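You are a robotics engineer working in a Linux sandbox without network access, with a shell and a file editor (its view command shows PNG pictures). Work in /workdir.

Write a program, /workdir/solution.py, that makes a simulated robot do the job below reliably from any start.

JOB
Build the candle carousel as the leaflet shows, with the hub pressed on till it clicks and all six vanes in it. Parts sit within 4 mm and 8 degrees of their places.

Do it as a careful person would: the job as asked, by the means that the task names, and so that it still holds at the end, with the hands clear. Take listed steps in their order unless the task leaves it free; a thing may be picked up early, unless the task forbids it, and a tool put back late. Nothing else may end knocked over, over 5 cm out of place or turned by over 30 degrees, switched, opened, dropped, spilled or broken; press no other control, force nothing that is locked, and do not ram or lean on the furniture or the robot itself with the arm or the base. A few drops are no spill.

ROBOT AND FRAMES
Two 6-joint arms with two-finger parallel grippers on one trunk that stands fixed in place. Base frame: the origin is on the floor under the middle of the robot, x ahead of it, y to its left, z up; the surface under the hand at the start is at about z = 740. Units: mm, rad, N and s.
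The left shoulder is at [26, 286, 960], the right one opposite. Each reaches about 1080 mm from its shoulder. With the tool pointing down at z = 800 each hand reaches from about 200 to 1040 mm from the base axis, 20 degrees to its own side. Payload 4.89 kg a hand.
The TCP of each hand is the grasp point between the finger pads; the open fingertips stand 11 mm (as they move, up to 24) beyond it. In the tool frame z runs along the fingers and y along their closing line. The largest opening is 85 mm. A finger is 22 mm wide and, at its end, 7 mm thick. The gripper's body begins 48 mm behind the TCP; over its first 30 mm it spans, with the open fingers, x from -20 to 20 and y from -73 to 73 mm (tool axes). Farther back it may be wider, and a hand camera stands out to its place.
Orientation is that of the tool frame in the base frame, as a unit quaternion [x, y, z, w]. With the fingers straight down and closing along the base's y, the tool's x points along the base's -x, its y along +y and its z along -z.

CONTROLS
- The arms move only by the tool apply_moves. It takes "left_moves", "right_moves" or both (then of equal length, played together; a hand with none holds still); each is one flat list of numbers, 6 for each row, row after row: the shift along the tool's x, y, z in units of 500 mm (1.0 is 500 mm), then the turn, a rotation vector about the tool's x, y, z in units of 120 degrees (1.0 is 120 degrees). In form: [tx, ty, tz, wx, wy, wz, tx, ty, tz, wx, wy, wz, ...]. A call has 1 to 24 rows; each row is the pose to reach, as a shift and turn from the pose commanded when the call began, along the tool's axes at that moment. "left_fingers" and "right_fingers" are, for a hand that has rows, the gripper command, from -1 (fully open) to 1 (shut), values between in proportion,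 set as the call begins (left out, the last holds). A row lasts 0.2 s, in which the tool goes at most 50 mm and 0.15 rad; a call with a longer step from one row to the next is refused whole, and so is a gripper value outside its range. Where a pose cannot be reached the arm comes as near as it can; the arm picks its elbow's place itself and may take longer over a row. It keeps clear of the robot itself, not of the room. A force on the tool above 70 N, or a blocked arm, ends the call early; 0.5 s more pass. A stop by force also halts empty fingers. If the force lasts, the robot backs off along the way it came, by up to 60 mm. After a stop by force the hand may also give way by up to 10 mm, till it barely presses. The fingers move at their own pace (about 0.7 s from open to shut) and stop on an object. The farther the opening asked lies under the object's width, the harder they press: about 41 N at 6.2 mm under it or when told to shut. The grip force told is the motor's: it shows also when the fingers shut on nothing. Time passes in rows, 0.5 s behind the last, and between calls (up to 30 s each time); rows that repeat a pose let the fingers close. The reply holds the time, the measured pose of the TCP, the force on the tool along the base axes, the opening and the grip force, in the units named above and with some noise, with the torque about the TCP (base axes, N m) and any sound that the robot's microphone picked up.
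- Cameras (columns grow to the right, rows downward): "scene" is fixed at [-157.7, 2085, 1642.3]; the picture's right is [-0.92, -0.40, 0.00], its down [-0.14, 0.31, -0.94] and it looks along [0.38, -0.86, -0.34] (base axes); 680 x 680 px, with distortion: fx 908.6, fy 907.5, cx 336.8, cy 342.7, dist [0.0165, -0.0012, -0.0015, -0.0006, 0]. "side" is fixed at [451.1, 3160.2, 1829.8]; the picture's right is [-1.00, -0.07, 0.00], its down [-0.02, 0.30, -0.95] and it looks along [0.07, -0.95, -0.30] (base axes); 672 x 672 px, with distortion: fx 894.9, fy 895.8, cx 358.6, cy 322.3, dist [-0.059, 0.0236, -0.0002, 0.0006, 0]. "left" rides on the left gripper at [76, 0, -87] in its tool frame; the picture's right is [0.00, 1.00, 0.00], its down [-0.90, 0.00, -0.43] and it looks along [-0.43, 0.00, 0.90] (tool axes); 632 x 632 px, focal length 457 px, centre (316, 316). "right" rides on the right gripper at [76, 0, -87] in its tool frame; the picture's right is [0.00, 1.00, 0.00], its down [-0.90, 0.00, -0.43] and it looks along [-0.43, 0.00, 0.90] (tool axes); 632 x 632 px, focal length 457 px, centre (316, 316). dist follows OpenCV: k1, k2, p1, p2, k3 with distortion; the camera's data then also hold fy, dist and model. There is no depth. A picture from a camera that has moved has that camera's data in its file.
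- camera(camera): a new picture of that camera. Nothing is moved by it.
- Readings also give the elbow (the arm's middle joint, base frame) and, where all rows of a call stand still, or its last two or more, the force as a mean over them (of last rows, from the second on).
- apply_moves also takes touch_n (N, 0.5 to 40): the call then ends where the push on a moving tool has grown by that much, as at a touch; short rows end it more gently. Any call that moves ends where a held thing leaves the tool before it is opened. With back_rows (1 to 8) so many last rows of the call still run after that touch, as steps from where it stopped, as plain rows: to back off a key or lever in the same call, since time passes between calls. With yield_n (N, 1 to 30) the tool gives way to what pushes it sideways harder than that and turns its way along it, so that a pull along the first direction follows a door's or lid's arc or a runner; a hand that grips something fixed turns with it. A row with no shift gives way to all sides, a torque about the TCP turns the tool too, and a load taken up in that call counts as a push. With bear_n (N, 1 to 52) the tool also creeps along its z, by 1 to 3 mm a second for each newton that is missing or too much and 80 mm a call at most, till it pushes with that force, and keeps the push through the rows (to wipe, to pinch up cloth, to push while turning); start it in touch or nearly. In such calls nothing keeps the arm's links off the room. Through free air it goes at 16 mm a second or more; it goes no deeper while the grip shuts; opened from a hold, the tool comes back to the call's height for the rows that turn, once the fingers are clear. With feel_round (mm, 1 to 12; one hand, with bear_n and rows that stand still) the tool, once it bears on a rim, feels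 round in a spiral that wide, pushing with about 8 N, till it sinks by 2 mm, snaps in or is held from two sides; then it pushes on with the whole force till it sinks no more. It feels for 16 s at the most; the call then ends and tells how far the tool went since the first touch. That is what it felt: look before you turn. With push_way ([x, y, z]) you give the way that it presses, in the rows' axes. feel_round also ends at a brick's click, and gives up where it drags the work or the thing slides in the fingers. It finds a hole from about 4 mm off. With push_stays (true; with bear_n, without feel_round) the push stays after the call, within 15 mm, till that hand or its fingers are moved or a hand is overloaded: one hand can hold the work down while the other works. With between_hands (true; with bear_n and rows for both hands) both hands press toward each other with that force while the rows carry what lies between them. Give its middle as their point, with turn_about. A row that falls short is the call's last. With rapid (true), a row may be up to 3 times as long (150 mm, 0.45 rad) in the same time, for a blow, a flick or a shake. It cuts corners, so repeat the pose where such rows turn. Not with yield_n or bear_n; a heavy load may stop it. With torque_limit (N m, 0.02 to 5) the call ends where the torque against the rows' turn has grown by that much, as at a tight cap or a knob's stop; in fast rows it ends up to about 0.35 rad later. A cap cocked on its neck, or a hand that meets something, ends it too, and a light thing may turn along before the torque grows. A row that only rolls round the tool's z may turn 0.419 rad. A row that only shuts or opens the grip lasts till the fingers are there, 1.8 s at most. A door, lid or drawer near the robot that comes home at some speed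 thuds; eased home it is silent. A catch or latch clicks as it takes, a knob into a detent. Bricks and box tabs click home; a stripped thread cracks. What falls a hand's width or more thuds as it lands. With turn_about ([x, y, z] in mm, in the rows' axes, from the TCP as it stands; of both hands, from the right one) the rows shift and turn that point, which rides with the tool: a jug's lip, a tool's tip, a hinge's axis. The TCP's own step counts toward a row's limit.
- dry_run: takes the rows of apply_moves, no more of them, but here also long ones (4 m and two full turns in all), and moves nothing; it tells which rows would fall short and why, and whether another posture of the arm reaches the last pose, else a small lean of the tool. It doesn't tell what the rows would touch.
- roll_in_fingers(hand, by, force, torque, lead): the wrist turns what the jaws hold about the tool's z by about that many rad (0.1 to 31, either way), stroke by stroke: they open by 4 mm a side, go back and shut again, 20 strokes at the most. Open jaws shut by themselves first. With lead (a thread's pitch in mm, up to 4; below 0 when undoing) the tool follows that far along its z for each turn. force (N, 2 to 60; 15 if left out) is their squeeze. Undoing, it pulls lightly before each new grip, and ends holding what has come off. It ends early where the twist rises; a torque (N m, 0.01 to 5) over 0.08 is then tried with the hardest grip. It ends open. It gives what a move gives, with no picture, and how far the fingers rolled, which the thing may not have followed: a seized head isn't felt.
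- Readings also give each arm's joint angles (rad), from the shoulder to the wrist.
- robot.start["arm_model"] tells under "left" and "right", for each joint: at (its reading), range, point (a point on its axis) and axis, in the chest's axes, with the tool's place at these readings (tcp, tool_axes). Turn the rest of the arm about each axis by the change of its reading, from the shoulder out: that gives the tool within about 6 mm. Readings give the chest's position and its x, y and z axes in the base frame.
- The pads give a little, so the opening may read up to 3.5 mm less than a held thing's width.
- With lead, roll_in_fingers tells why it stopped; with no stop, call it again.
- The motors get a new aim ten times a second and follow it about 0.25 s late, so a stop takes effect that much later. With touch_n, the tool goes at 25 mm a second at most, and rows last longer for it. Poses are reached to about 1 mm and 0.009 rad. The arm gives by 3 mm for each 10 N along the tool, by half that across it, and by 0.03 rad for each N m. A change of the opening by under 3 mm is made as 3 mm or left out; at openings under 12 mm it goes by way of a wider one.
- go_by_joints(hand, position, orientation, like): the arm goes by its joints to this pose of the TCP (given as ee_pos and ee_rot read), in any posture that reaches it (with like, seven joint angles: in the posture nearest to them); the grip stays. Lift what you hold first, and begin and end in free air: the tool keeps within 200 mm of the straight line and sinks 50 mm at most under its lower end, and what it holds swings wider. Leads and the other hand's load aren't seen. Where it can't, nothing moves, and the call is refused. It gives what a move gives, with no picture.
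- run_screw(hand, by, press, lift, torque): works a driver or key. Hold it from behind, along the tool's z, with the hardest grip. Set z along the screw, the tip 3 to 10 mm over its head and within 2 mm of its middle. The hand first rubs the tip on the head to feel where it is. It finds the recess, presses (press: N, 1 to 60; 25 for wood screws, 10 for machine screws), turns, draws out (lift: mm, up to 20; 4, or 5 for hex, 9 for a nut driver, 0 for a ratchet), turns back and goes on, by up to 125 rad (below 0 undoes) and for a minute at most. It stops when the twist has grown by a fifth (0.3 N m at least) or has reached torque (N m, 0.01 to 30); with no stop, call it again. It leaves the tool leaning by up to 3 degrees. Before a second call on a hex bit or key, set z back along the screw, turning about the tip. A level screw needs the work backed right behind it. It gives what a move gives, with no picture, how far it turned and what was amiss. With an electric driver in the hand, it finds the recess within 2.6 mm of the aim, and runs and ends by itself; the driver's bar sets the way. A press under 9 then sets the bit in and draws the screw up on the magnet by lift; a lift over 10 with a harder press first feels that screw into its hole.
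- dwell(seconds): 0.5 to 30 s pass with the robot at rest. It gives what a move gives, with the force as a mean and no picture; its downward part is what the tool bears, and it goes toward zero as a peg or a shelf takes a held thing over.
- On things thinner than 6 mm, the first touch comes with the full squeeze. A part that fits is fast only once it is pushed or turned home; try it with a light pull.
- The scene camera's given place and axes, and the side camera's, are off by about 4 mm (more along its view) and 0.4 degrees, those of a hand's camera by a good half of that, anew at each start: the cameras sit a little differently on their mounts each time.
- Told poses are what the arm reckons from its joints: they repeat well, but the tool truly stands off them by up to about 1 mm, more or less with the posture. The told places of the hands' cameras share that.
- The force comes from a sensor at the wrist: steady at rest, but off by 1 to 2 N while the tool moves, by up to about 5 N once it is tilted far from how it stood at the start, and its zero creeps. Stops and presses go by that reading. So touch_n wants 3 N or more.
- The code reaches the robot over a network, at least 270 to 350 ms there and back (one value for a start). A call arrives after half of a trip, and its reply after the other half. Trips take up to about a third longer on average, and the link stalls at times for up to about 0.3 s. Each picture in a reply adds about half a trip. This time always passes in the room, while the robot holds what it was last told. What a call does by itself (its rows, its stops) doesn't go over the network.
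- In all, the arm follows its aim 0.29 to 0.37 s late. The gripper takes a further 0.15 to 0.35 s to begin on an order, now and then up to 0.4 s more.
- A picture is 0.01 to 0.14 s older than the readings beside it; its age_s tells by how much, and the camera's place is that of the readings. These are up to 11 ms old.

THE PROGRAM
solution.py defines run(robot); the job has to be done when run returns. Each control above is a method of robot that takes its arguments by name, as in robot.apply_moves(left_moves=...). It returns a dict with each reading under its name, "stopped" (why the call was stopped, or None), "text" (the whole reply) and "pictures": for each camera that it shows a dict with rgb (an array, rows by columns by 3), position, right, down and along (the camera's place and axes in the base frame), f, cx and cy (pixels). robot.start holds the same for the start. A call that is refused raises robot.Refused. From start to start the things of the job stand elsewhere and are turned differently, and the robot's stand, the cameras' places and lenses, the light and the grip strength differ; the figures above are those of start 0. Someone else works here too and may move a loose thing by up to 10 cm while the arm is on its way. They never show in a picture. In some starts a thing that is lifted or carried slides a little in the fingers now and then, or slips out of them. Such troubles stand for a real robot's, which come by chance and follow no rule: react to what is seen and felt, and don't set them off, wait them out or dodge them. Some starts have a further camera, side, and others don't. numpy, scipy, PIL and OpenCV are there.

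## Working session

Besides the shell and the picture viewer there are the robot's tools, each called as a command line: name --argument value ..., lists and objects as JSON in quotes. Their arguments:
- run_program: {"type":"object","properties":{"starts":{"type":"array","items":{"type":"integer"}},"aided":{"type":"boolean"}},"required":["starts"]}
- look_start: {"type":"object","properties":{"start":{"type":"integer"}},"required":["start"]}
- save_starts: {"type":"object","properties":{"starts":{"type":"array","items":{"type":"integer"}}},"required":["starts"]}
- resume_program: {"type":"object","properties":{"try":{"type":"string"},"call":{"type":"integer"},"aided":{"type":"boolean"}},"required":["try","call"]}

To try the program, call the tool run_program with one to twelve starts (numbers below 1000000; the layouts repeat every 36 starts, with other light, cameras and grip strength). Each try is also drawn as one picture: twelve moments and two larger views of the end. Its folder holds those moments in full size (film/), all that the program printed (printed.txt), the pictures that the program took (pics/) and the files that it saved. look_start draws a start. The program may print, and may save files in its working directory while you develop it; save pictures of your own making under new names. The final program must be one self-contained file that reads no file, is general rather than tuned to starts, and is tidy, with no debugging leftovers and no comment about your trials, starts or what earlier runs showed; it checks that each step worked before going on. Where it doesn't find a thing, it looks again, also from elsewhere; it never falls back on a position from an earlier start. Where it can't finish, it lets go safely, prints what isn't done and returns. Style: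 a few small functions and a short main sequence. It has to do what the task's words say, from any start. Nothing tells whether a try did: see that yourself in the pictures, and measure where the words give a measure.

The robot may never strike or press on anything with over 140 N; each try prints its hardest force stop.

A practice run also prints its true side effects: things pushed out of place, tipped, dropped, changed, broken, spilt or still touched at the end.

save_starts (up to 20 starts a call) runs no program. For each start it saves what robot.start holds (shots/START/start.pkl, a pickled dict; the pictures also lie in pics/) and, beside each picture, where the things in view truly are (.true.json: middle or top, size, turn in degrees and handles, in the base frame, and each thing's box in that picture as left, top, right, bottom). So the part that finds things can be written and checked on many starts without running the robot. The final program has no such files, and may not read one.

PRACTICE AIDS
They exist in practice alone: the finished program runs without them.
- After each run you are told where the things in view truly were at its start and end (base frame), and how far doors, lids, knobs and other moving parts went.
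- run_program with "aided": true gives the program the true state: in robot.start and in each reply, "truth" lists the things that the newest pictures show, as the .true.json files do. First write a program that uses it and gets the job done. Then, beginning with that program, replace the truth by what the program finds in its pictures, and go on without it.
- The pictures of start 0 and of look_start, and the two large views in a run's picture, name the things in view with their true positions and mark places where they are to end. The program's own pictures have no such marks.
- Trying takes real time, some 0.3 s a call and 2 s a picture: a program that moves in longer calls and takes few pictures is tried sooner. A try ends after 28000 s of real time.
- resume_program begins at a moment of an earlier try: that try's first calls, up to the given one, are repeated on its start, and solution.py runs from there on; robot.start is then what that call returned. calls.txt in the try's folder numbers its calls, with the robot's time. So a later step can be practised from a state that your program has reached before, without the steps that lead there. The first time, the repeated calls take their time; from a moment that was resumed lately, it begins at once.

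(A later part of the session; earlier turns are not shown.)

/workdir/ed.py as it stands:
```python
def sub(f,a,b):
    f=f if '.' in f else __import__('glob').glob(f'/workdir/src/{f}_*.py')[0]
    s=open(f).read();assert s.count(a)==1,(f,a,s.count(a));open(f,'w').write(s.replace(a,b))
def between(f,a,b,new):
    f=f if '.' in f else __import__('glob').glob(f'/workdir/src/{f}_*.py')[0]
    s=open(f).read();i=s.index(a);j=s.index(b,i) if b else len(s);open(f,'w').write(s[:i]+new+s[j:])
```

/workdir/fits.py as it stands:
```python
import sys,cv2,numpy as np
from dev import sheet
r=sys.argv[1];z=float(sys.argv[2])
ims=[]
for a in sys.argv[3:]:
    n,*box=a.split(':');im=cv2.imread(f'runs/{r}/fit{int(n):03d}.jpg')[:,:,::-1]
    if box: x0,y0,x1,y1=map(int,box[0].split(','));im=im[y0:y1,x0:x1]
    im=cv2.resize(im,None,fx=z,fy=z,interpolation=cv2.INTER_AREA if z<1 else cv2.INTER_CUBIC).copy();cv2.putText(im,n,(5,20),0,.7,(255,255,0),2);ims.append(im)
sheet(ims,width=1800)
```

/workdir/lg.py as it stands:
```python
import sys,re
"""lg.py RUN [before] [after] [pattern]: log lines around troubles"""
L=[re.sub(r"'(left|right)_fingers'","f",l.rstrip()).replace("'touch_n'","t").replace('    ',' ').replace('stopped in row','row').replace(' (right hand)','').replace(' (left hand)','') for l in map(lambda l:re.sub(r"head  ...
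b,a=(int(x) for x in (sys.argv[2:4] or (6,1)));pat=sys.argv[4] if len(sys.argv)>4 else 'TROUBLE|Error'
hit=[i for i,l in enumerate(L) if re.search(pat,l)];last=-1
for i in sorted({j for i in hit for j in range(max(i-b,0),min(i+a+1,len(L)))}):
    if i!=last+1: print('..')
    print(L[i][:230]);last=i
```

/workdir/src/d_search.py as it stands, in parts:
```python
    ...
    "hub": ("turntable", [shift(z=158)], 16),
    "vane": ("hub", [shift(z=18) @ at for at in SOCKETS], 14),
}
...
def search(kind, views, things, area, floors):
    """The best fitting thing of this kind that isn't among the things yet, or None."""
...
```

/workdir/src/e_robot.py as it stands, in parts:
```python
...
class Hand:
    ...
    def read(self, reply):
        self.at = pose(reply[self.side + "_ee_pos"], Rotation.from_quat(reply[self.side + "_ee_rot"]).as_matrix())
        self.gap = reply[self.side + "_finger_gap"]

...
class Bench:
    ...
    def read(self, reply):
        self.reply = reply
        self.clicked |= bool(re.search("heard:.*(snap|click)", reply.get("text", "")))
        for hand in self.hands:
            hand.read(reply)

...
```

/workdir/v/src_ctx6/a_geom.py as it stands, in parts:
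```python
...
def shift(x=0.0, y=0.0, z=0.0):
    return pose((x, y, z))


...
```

```bash
cd /workdir && cat > ins.py <<'E'
"""ins.py RUN FIT: compact view of one insertion"""
import sys,re
L=open(f'/workdir/runs/{sys.argv[1]}/log.txt').read()
b=next(b for b in L.split('== install') if f'fit#{sys.argv[2]} ' in b)
print(*re.findall(r'plan.*cost.*',b)[-1:]);last={}
for l in b.split('\n'):
    if m:=re.search(r'fit#(\d+) (\w+) (\S+) .*at \((.*)\)',l): last[m[2]]=m
    if m:=re.search(r"mv \w (\d+) \{'touch_n': 5\} \((.*?)\) F\((.*?)\)(.*)",l):
        if int(m[1])>4: print('   ',*[f'#{v[1]} {k[:3]} {v[3]} ({v[4]})' for k,v in last.items()],'-> z',m[2].split()[2],'F',m[3],'STOP'*('STOP' in m[4]))
print('  end',*[f'#{v[1]} {k[:3]} {v[3]} ({v[4]})' for k,v in last.items()])
E
python3 ins.py 018_start41 185; python3 ins.py 018_start44 177; python3 ins.py 018_start44 254; python3 ins.py 018_start49 240; python3 ins.py 018_start44 313
```

```text
plan vane (555.7 350.7 762.4 -4.8 -0.4 -5.7) 0.3s left w12 (18 0 31 180 0 180) cost 2.7; left w12 (18 0 31 180 0 180) cost 4.9;
    #191 van 0.71 (700.3 60.4 950.0 -0.4 0.2 90.8) #192 hub 0.82 (700.6 40.3 914.6 0.1 -0.2 -29.1) -> z 975.0 F 0.7 -0.1 0.2 STOP
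    #198 van 0.73 (700.0 60.8 949.8 -0.1 -0.1 90.9) #199 hub 0.80 (700.6 40.5 914.5 0.1 -0.3 -29.0) -> z 975.3 F 2.1 0.3 1.2 STOP
    #205 van 0.69 (700.3 59.6 949.8 -0.7 0.4 90.8) #206 hub 0.83 (700.6 40.5 914.5 -0.0 -0.5 -28.9) -> z 976.2 F 1.0 -0.3 1.2 STOP
    #212 van 0.71 (700.2 59.5 949.5 -0.4 -0.0 90.9) #213 hub 0.82 (700.7 40.3 914.5 0.2 -0.3 -29.1) -> z 975.3 F 1.2 0.3 0.1 STOP
    #219 van 0.72 (699.6 60.5 950.2 -0.4 0.0 90.8) #220 hub 0.80 (701.0 40.5 914.5 0.0 -0.4 -29.0) -> z 975.8 F 1.6 0.3 1.2 STOP
    #226 van 0.75 (701.0 60.2 949.8 -0.7 -0.3 90.8) #227 hub 0.84 (700.7 40.4 914.6 0.1 -0.3 -29.0) -> z 975.6 F 0.8 -0.1 1.0 STOP
    #233 van 0.74 (700.4 61.4 949.4 -0.3 0.1 91.3) #234 hub 0.81 (700.9 40.4 914.5 0.0 -0.3 -29.0) -> z 961.4 F 1.5 -0.5 2.9 
  end #236 van 0.77 (700.1 61.1 931.8 0.4 2.2 91.0) #235 hub 0.86 (700.8 40.4 914.5 0.2 -0.3 -29.1)
plan vane (537.2 109.0 746.4 -80.0 -4.8 -73.3) 1.6s right w8 (-0 -24 -12 180 81 -90) cost 5.8; left w12 (18 0 31 180 0 180) cost 1.6;
    #186 van 0.73 (779.7 110.4 949.7 -0.2 -0.0 36.9) #187 hub 0.81 (763.8 98.7 914.5 -0.1 -0.1 -23.4) -> z 974.5 F -1.5 -0.2 1.6 STOP
    #193 van 0.70 (782.9 90.5 949.6 0.2 0.2 -23.1) #194 hub 0.82 (763.7 98.6 914.5 0.1 0.0 -23.4) -> z 974.1 F -0.7 -0.4 0.9 STOP
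    #200 van 0.69 (781.5 91.6 949.9 0.2 -0.1 -23.6) #201 hub 0.81 (763.6 98.7 914.6 0.1 0.1 -23.4) -> z 974.7 F 0.1 0.2 1.2 STOP
    #207 van 0.70 (782.0 91.4 949.5 0.1 -0.3 -23.7) #208 hub 0.82 (763.5 98.7 914.5 0.2 0.1 -23.3) -> z 974.6 F -1.0 0.1 0.7 STOP
    #214 van 0.71 (782.2 91.4 948.8 0.1 -0.2 -23.7) #215 hub 0.83 (763.5 98.8 914.4 0.2 0.1 -23.3) -> z 974.2 F -1.4 0.4 0.8 STOP
    #221 van 0.68 (781.4 90.2 949.6 0.0 -0.0 -23.1) #222 hub 0.83 (763.7 98.8 914.4 0.0 -0.0 -23.4) -> z 960.4 F 0.0 0.6 3.6 
  end #224 van 0.69 (782.7 90.8 931.8 1.1 2.2 -23.6) #223 hub 0.80 (763.6 98.9 914.5 0.1 -0.1 -23.4)
plan vane (577.5 417.0 762.2 -3.1 -0.2 -0.4) 0.2s left w12 (18 0 31 180 0 180) cost 3.9; left w12 (18 0 31 180 0 180) cost 5.9;
    #260 van 0.70 (779.5 110.4 949.1 -0.5 0.2 36.8) #261 hub 0.82 (763.6 98.5 914.4 -0.2 -0.4 -23.6) -> z 975.4 F -1.0 0.1 -0.1 STOP
    #267 van 0.68 (780.6 110.3 949.4 -0.6 0.0 36.4) #268 hub 0.83 (763.8 98.7 914.4 -0.1 -0.6 -23.6) -> z 975.6 F -0.9 0.0 1.3 STOP
    #274 van 0.68 (778.6 110.4 950.1 -0.7 0.1 36.5) #275 hub 0.82 (763.7 98.6 914.4 -0.4 -0.5 -23.6) -> z 976.7 F -1.4 0.1 0.5 STOP
    #281 van 0.69 (780.1 110.3 950.2 -0.5 -0.1 36.5) #282 hub 0.82 (763.9 98.6 914.5 -0.4 -0.5 -23.5) -> z 975.9 F -0.8 0.2 1.4 STOP
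    #288 van 0.66 (779.8 110.3 949.4 -0.4 0.2 36.2) #289 hub 0.81 (764.1 98.2 914.6 -0.2 -0.3 -23.7) -> z 975.1 F -0.5 0.1 0.4 STOP
    #295 van 0.69 (780.6 109.4 949.3 -0.3 -0.1 36.3) #296 hub 0.82 (763.7 98.6 914.4 -0.1 -0.4 -23.7) -> z 976.0 F -0.8 0.4 0.8 STOP
    #302 van 0.68 (781.0 111.7 949.2 -0.5 -0.1 36.3) #303 hub 0.80 (763.7 98.6 914.4 -0.2 -0.4 -23.6) -> z 961.6 F -0.3 0.7 4.3 
  end #305 van 0.65 (780.6 111.0 931.5 1.0 2.1 36.5) #304 hub 0.82 (764.1 98.5 914.4 -0.4 -0.7 -23.6)
plan vane (476.0 332.1 761.2 -4.5 -1.4 4.3) 0.3s left w12 (18 0 31 180 0 180) cost 3.5; left w12 (18 0 31 180 0 180) cost 5.2;
    #246 van 0.69 (629.2 -30.0 949.7 -0.5 0.3 99.1) #247 hub 0.75 (631.5 -49.6 915.1 0.1 -0.2 -21.1) -> z 976.6 F -0.2 0.1 1.5 STOP
    #253 van 0.70 (627.0 -29.1 950.2 0.4 -0.2 99.2) #254 hub 0.71 (631.1 -49.5 915.1 -0.0 -0.3 -19.4) -> z 974.9 F -0.4 -0.5 -0.2 STOP
    #260 van 0.76 (628.2 -31.2 950.1 -0.2 -0.1 99.0) #261 hub 0.75 (631.4 -49.4 915.1 0.2 -0.4 -20.8) -> z 976.8 F -0.6 -0.8 2.8 STOP
    #267 van 0.75 (628.2 -30.1 950.0 -0.8 -0.1 98.5) #268 hub 0.78 (631.2 -49.5 915.0 0.2 -0.5 -21.3) -> z 976.0 F -0.2 0.2 0.8 STOP
    #274 van 0.77 (627.1 -30.7 949.7 -0.6 -0.1 100.5) #275 hub 0.73 (631.2 -50.1 915.0 0.2 -0.5 -20.0) -> z 976.5 F 0.1 0.4 1.6 STOP
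    #281 van 0.75 (628.7 -29.4 949.8 -0.7 -0.1 99.1) #282 hub 0.73 (631.3 -49.5 915.1 0.2 -0.5 -22.5) -> z 976.1 F -0.5 -0.9 1.6 STOP
    #288 van 0.72 (627.2 -27.7 949.9 -0.4 0.1 98.8) #289 hub 0.73 (631.0 -49.6 915.1 -0.1 -0.3 -20.4) -> z 961.6 F -0.2 -0.2 2.9 
  end #291 van 0.68 (627.9 -29.1 931.9 0.2 1.8 99.1) #290 hub 0.73 (631.5 -49.5 915.1 0.1 -0.4 -20.3)
plan vane (577.3 462.9 761.9 -2.6 -1.0 0.7) 0.4s left w12 (18 -0 31 180 0 -0) cost 5.6; left w12 (18 -0 31 180 0 -0) cost 3.4;
    #316 van 0.72 (746.2 106.2 949.3 0.1 0.5 155.3) #317 hub 0.00 (763.8 98.4 914.4 -0.2 -0.1 -24.2) -> z 979.6 F -1.4 -0.6 0.4 STOP
    #323 van 0.72 (744.6 107.3 949.1 0.5 0.3 155.6) #324 hub 0.00 (763.8 98.4 914.4 -0.2 -0.1 -24.2) -> z 965.0 F -0.2 -0.3 1.7 STOP
  end #326 van 0.72 (745.1 107.0 931.8 0.8 1.9 156.3) #325 hub 0.66 (763.6 98.7 914.4 0.0 0.1 -24.1)
```

```bash
cd /workdir && cat > nud.py <<'E'
"""nud.py KIND RUNGLOB: which attempt went in"""
import sys,re,glob,collections,numpy as np
kind=sys.argv[1];C=collections.Counter()
for f in sorted(sum((glob.glob(f'/workdir/runs/{g}_*/log.txt') for g in sys.argv[2:]),[])):
    o=[]
    for b in open(f).read().split('== install')[1:]:
        p=re.findall(rf'plan {kind} .*; (\w)\w+ w\d+ \(\S+ \S+ \S+ \S+ (\S+) (\S+)\) cost \S+;$',b,re.M)
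        if not p or 'TROUBLE' in b or '== turn' in b: continue
        M=[(int(m[1]),m[2]) for m in re.finditer(r"mv \w (\d+) \{'touch_n': 5\} \(\S+ \S+ (\S+)\)",b.split('bear_n')[0].split('found')[0])]
        n=sum(a>(4 if kind=='vane' else 3) for a,z in M)
        o.append(f"{p[-1][0]}{p[-1][1]}{'b' if abs(int(p[-1][2]))<90 else ''}:{n}");C[n]+=1
    print(f.split('/')[-2],*o)
print(sorted(C.items()))
E
python3 nud.py vane 016 018; grep -n "NUDGES =" src/g_work.py; python3 fits.py 018_start44 1.4 302:170,90,470,480 295:170,90,470,480 324:170,90,470,480 313:0,0,632,632
```

```text
016_start10 r-15:1 l0:1 l15:1 l15:2 l15:1 l0:1
016_start12 r0:1 r0:1 l0:2 l0:2 l0:1
016_start20 r-15:2 l-15:2 r0:1 l0:1 l0:1
016_start34 r0:2 r0:1 r0:2 r0:2 r15:1 l-15:1
018_start12 r0:2 l-15:1 l0:1 l0:2 l0:1
018_start41 l-15:1 r0:1 l0:1 l0:7 l0:1 l0b:3
018_start42 r0:2 l0:1 r0:1 r0:2 r0:1
018_start43 r0:2 r0:1 r0:1 r0:2 l0:1 r0:1
018_start44 r-15:1 l0:6 l0:1 l0:2 l0:7 l0b:2
018_start45 r0:1 r-15:2 r-15:2 r0:2 r0:1 l0:2
018_start47 r-15:1 r0:1 r0:2 l0:1 l0:1 r0:2
018_start49 r-15:1 r-15:2 r0:1 l0:2 l0:2 l0:7
018_start50 r0:2 r0:1 r0:2 l0:1 l0:1 l0:1
018_start51 r0:2 r0:1 l0:1 r0:2 l0:1 l0:1
018_start52 r0:1 r-15:2 l0:2 l0:1 r0:1 l0:1
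018_start53 l0:1 r0:2 r0:1 l0:1 r0:2 l0:2
[(1, 53), (2, 34), (3, 1), (6, 1), (7, 3)]
91:NUDGES = [(0, 0), (-0.8, 0), (0.8, 0), (0, 0), (0, 0.8), (0, -0.8), (-1.6, 0), (1.6, 0), (0, 0)]
```

View /workdir/v/m.png

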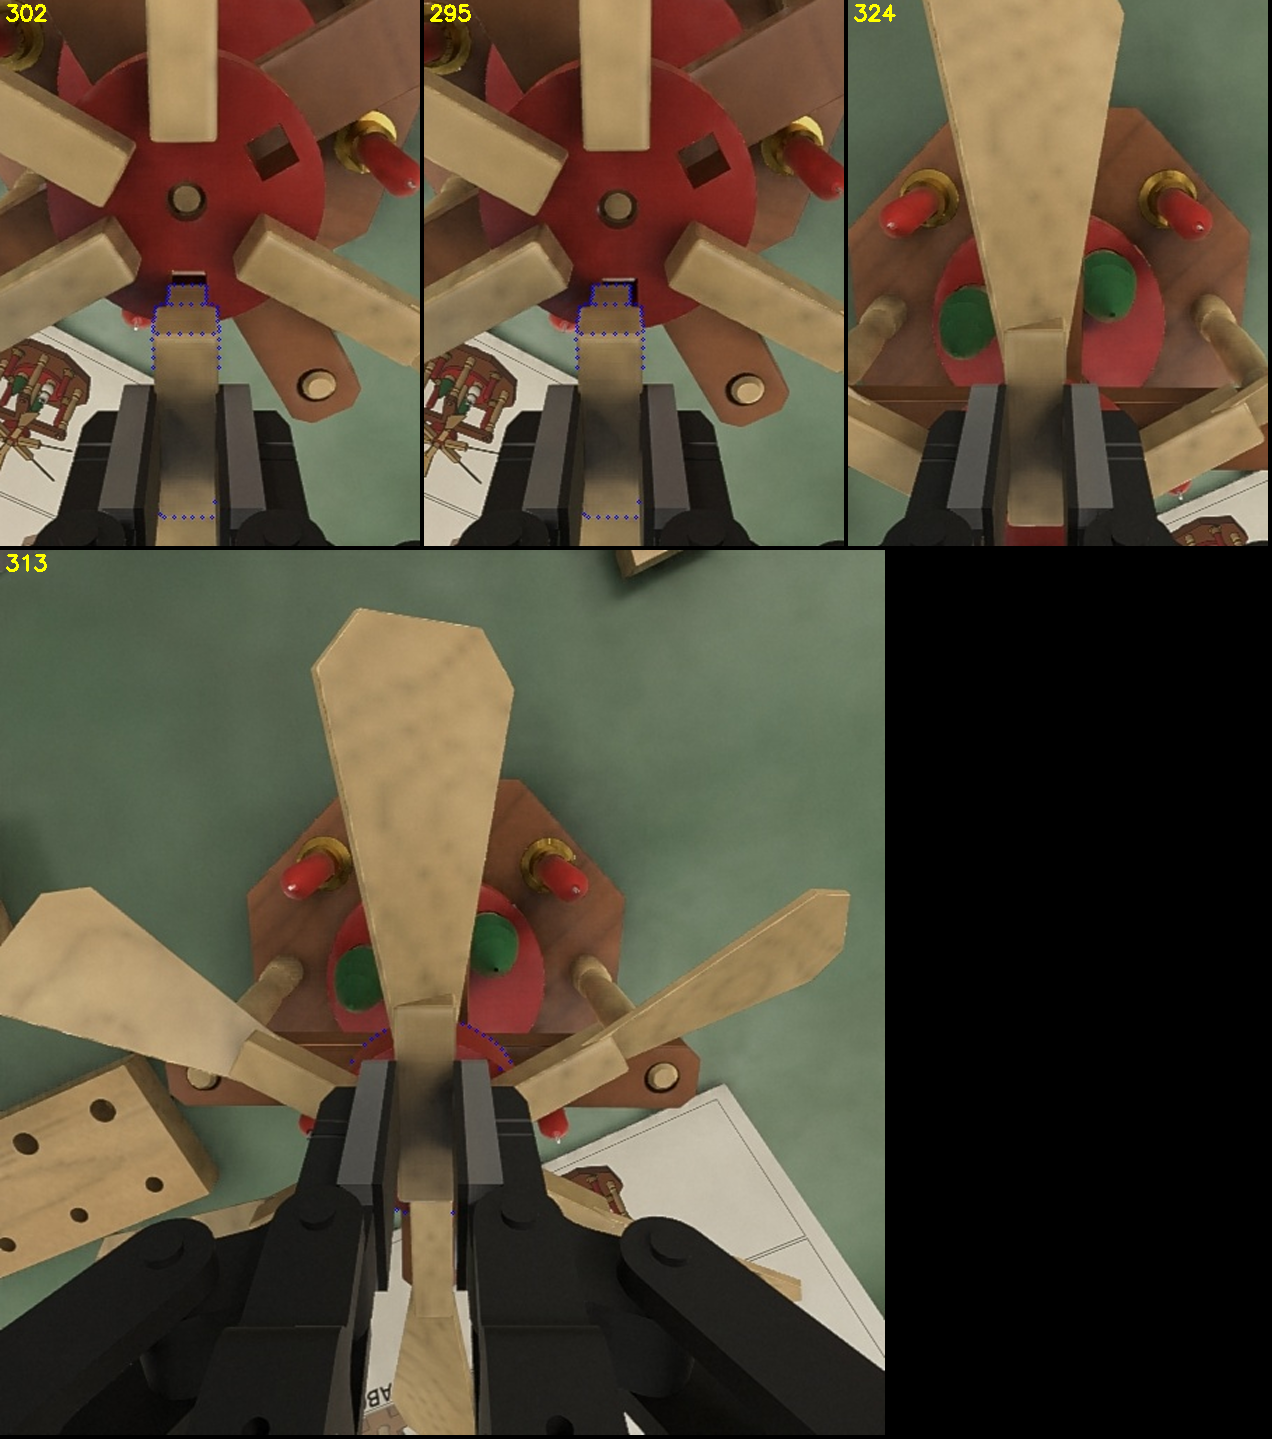

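```bash
cd /workdir && python3 nud.py tree 016 018 | tr '\n' ';' | sed 's/01._start//g'; echo; python3 nud.py snowman 016 018 | tr '\n' ';'| sed 's/01._start//g'; echo; python3 ins.py 018_start50 21; python3 lg.py 018_start50 0 22 'fit#25 ' | grep -v ' err' | cut -c1-140; cat v/sim_a.txt | cut -c1-200
```

```text
10 r22:3 r22:1;12 r22:1 r22:1;20 r30:3 r22:1;34 l22:1 r22:1;12 r22:1 r22:1;41 r22:1 r22:1;42 r22:1 r22:1;43 r22:1 r22:1;44 r22:1 r22:3;45 r22:1 r22:1;47 r22:1 r22:3;49 r22:1 r22:3;50 l22:3 r22:1;51 r22:1 r22:1;52 r22:1 r22:1;53 l22:3 r22:1;[(1, 25), (3, 7)];
10 r60:1;12 l22:1;20 r0:1;34 r15:3;12 l22:3;41 r0:1;42 r0:1;43 r0:1;44 l0:1;45 r0:1;47 r0:1;49 r0:1;50 l0:1;51 r0:1;52 r0:1;53 r0:1;[(1, 14), (3, 2)];
plan tree (612.2 -179.9 739.2 0.0 0.0 3.2) 1.6s left w24 (-6 0 49 180 22 180) cost 3.0; left w24 (-6 0 49 180 22 180) cost 1.4;
    #27 tre 0.75 (671.6 86.8 792.7 -0.0 -0.1 0.7) #28 tur 0.76 (690.1 55.4 755.2 -0.2 -0.2 0.5) -> z 835.2 F 0.7 -0.1 0.2 STOP
    #34 tre 0.72 (672.8 85.9 792.6 0.1 -0.1 -14.5) #35 tur 0.77 (690.1 54.8 755.3 -0.1 -0.3 0.4) -> z 837.1 F 0.7 0.6 1.1 STOP
    #41 tre 0.76 (671.0 87.1 792.3 -0.1 -0.2 0.0) #42 tur 0.75 (690.2 54.8 755.2 -0.2 -0.3 0.1) -> z 830.8 F 0.5 0.6 1.5 STOP
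  end #44 tre 0.73 (672.4 86.2 785.2 -0.1 0.1 -2.0) #43 tur 0.80 (690.0 54.8 755.1 -0.2 -0.2 -1.1)
..
[65 143s]   fit#25 tree 0.73  d (0.0 -0.0 0.0 -0.1 0.1 -0.2) at (671.6 86.7 797.6 -0.0 -0.1 0.6)
[65 143s]   fit#26 turntable 0.76  d (0.2 -0.0 -0.2 -0.0 -0.1 0.2) at (690.1 55.4 755.1 -0.2 -0.2 0.7)
[66 145s] mv l 1 {t: 5} (668.2 91.0 839.3) F(0.4 0.1 0.5) gap 25.6
[67 145s]   fit#27 tree 0.75  d (0.0 0.0 0.0 -0.0 0.0 -0.1) at (671.6 86.8 792.7 -0.0 -0.1 0.7)
[67 145s]   fit#28 turntable 0.76  d (-0.0 -0.0 0.1 -0.0 0.0 -0.2) at (690.1 55.4 755.2 -0.2 -0.2 0.5)
[68 148s] mv l 5 {t: 5} (668.4 91.2 835.2) F(0.7 -0.1 0.2) gap 25.6 STOP row 5: touch
[69 149s] mv l 3  (668.2 91.2 861.8) F(0.4 0.1 0.3) gap 25.6
[70 149s]   fit#29 tree 0.71  d (-0.0 -0.0 0.0 -0.1 -0.1 -0.1) at (671.6 86.7 815.1 -0.6 -0.3 0.8)
[71 154s] mv l 13  (669.8 91.6 861.3) F(0.2 0.3 0.2) gap 25.6
[72 154s]   fit#30 tree 0.69  d (-0.0 0.0 -0.0 -0.1 0.1 -0.1) at (672.2 86.5 814.8 0.1 -0.2 -14.3)
[72 154s]   fit#31 turntable 0.82  d (0.1 -0.4 -0.0 0.0 -0.0 -0.0) at (690.2 55.0 755.1 -0.2 -0.2 0.5)
[73 156s] mv l 1 {t: 5} (669.1 90.5 843.9) F(0.2 0.1 0.6) gap 25.6
[74 156s]   fit#32 tree 0.70  d (0.0 -0.0 0.0 -0.1 0.1 -0.1) at (671.4 85.5 797.2 0.1 -0.2 -14.7)
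[74 156s]   fit#33 turntable 0.77  d (0.0 -0.2 -0.0 0.0 -0.1 -0.1) at (690.2 54.7 755.1 -0.2 -0.3 0.4)
[75 158s] mv l 1 {t: 5} (670.5 90.8 839.1) F(0.3 0.4 0.5) gap 25.6
[76 158s]   fit#34 tree 0.72  d (-0.0 0.0 -0.0 0.0 0.0 -0.1) at (672.8 85.9 792.6 0.1 -0.1 -14.5)
[76 158s]   fit#35 turntable 0.77  d (-0.1 0.1 0.1 0.0 0.0 0.0) at (690.1 54.8 755.3 -0.1 -0.3 0.4)
[77 160s] mv l 5 {t: 5} (670.3 90.0 837.1) F(0.7 0.6 1.1) gap 25.6 STOP row 3: touch
vane 2 OK start49/state339.pkl stance 4 [567. 212. 752. 124.   0. -18.] base [630. -48.] r 244 gap 15 TIGHT(- 3 10) TIGHT(vane 2 10)
```

```bash
cd /workdir && python3 - <<'E'
from ed import *
sub('d','''[shift(z=18) @ at for at in SOCKETS]''','''[at @ shift(0.5, 0, 18) for at in SOCKETS]''')
E
python3 -c "import dev"
```

```text
(no output)
```

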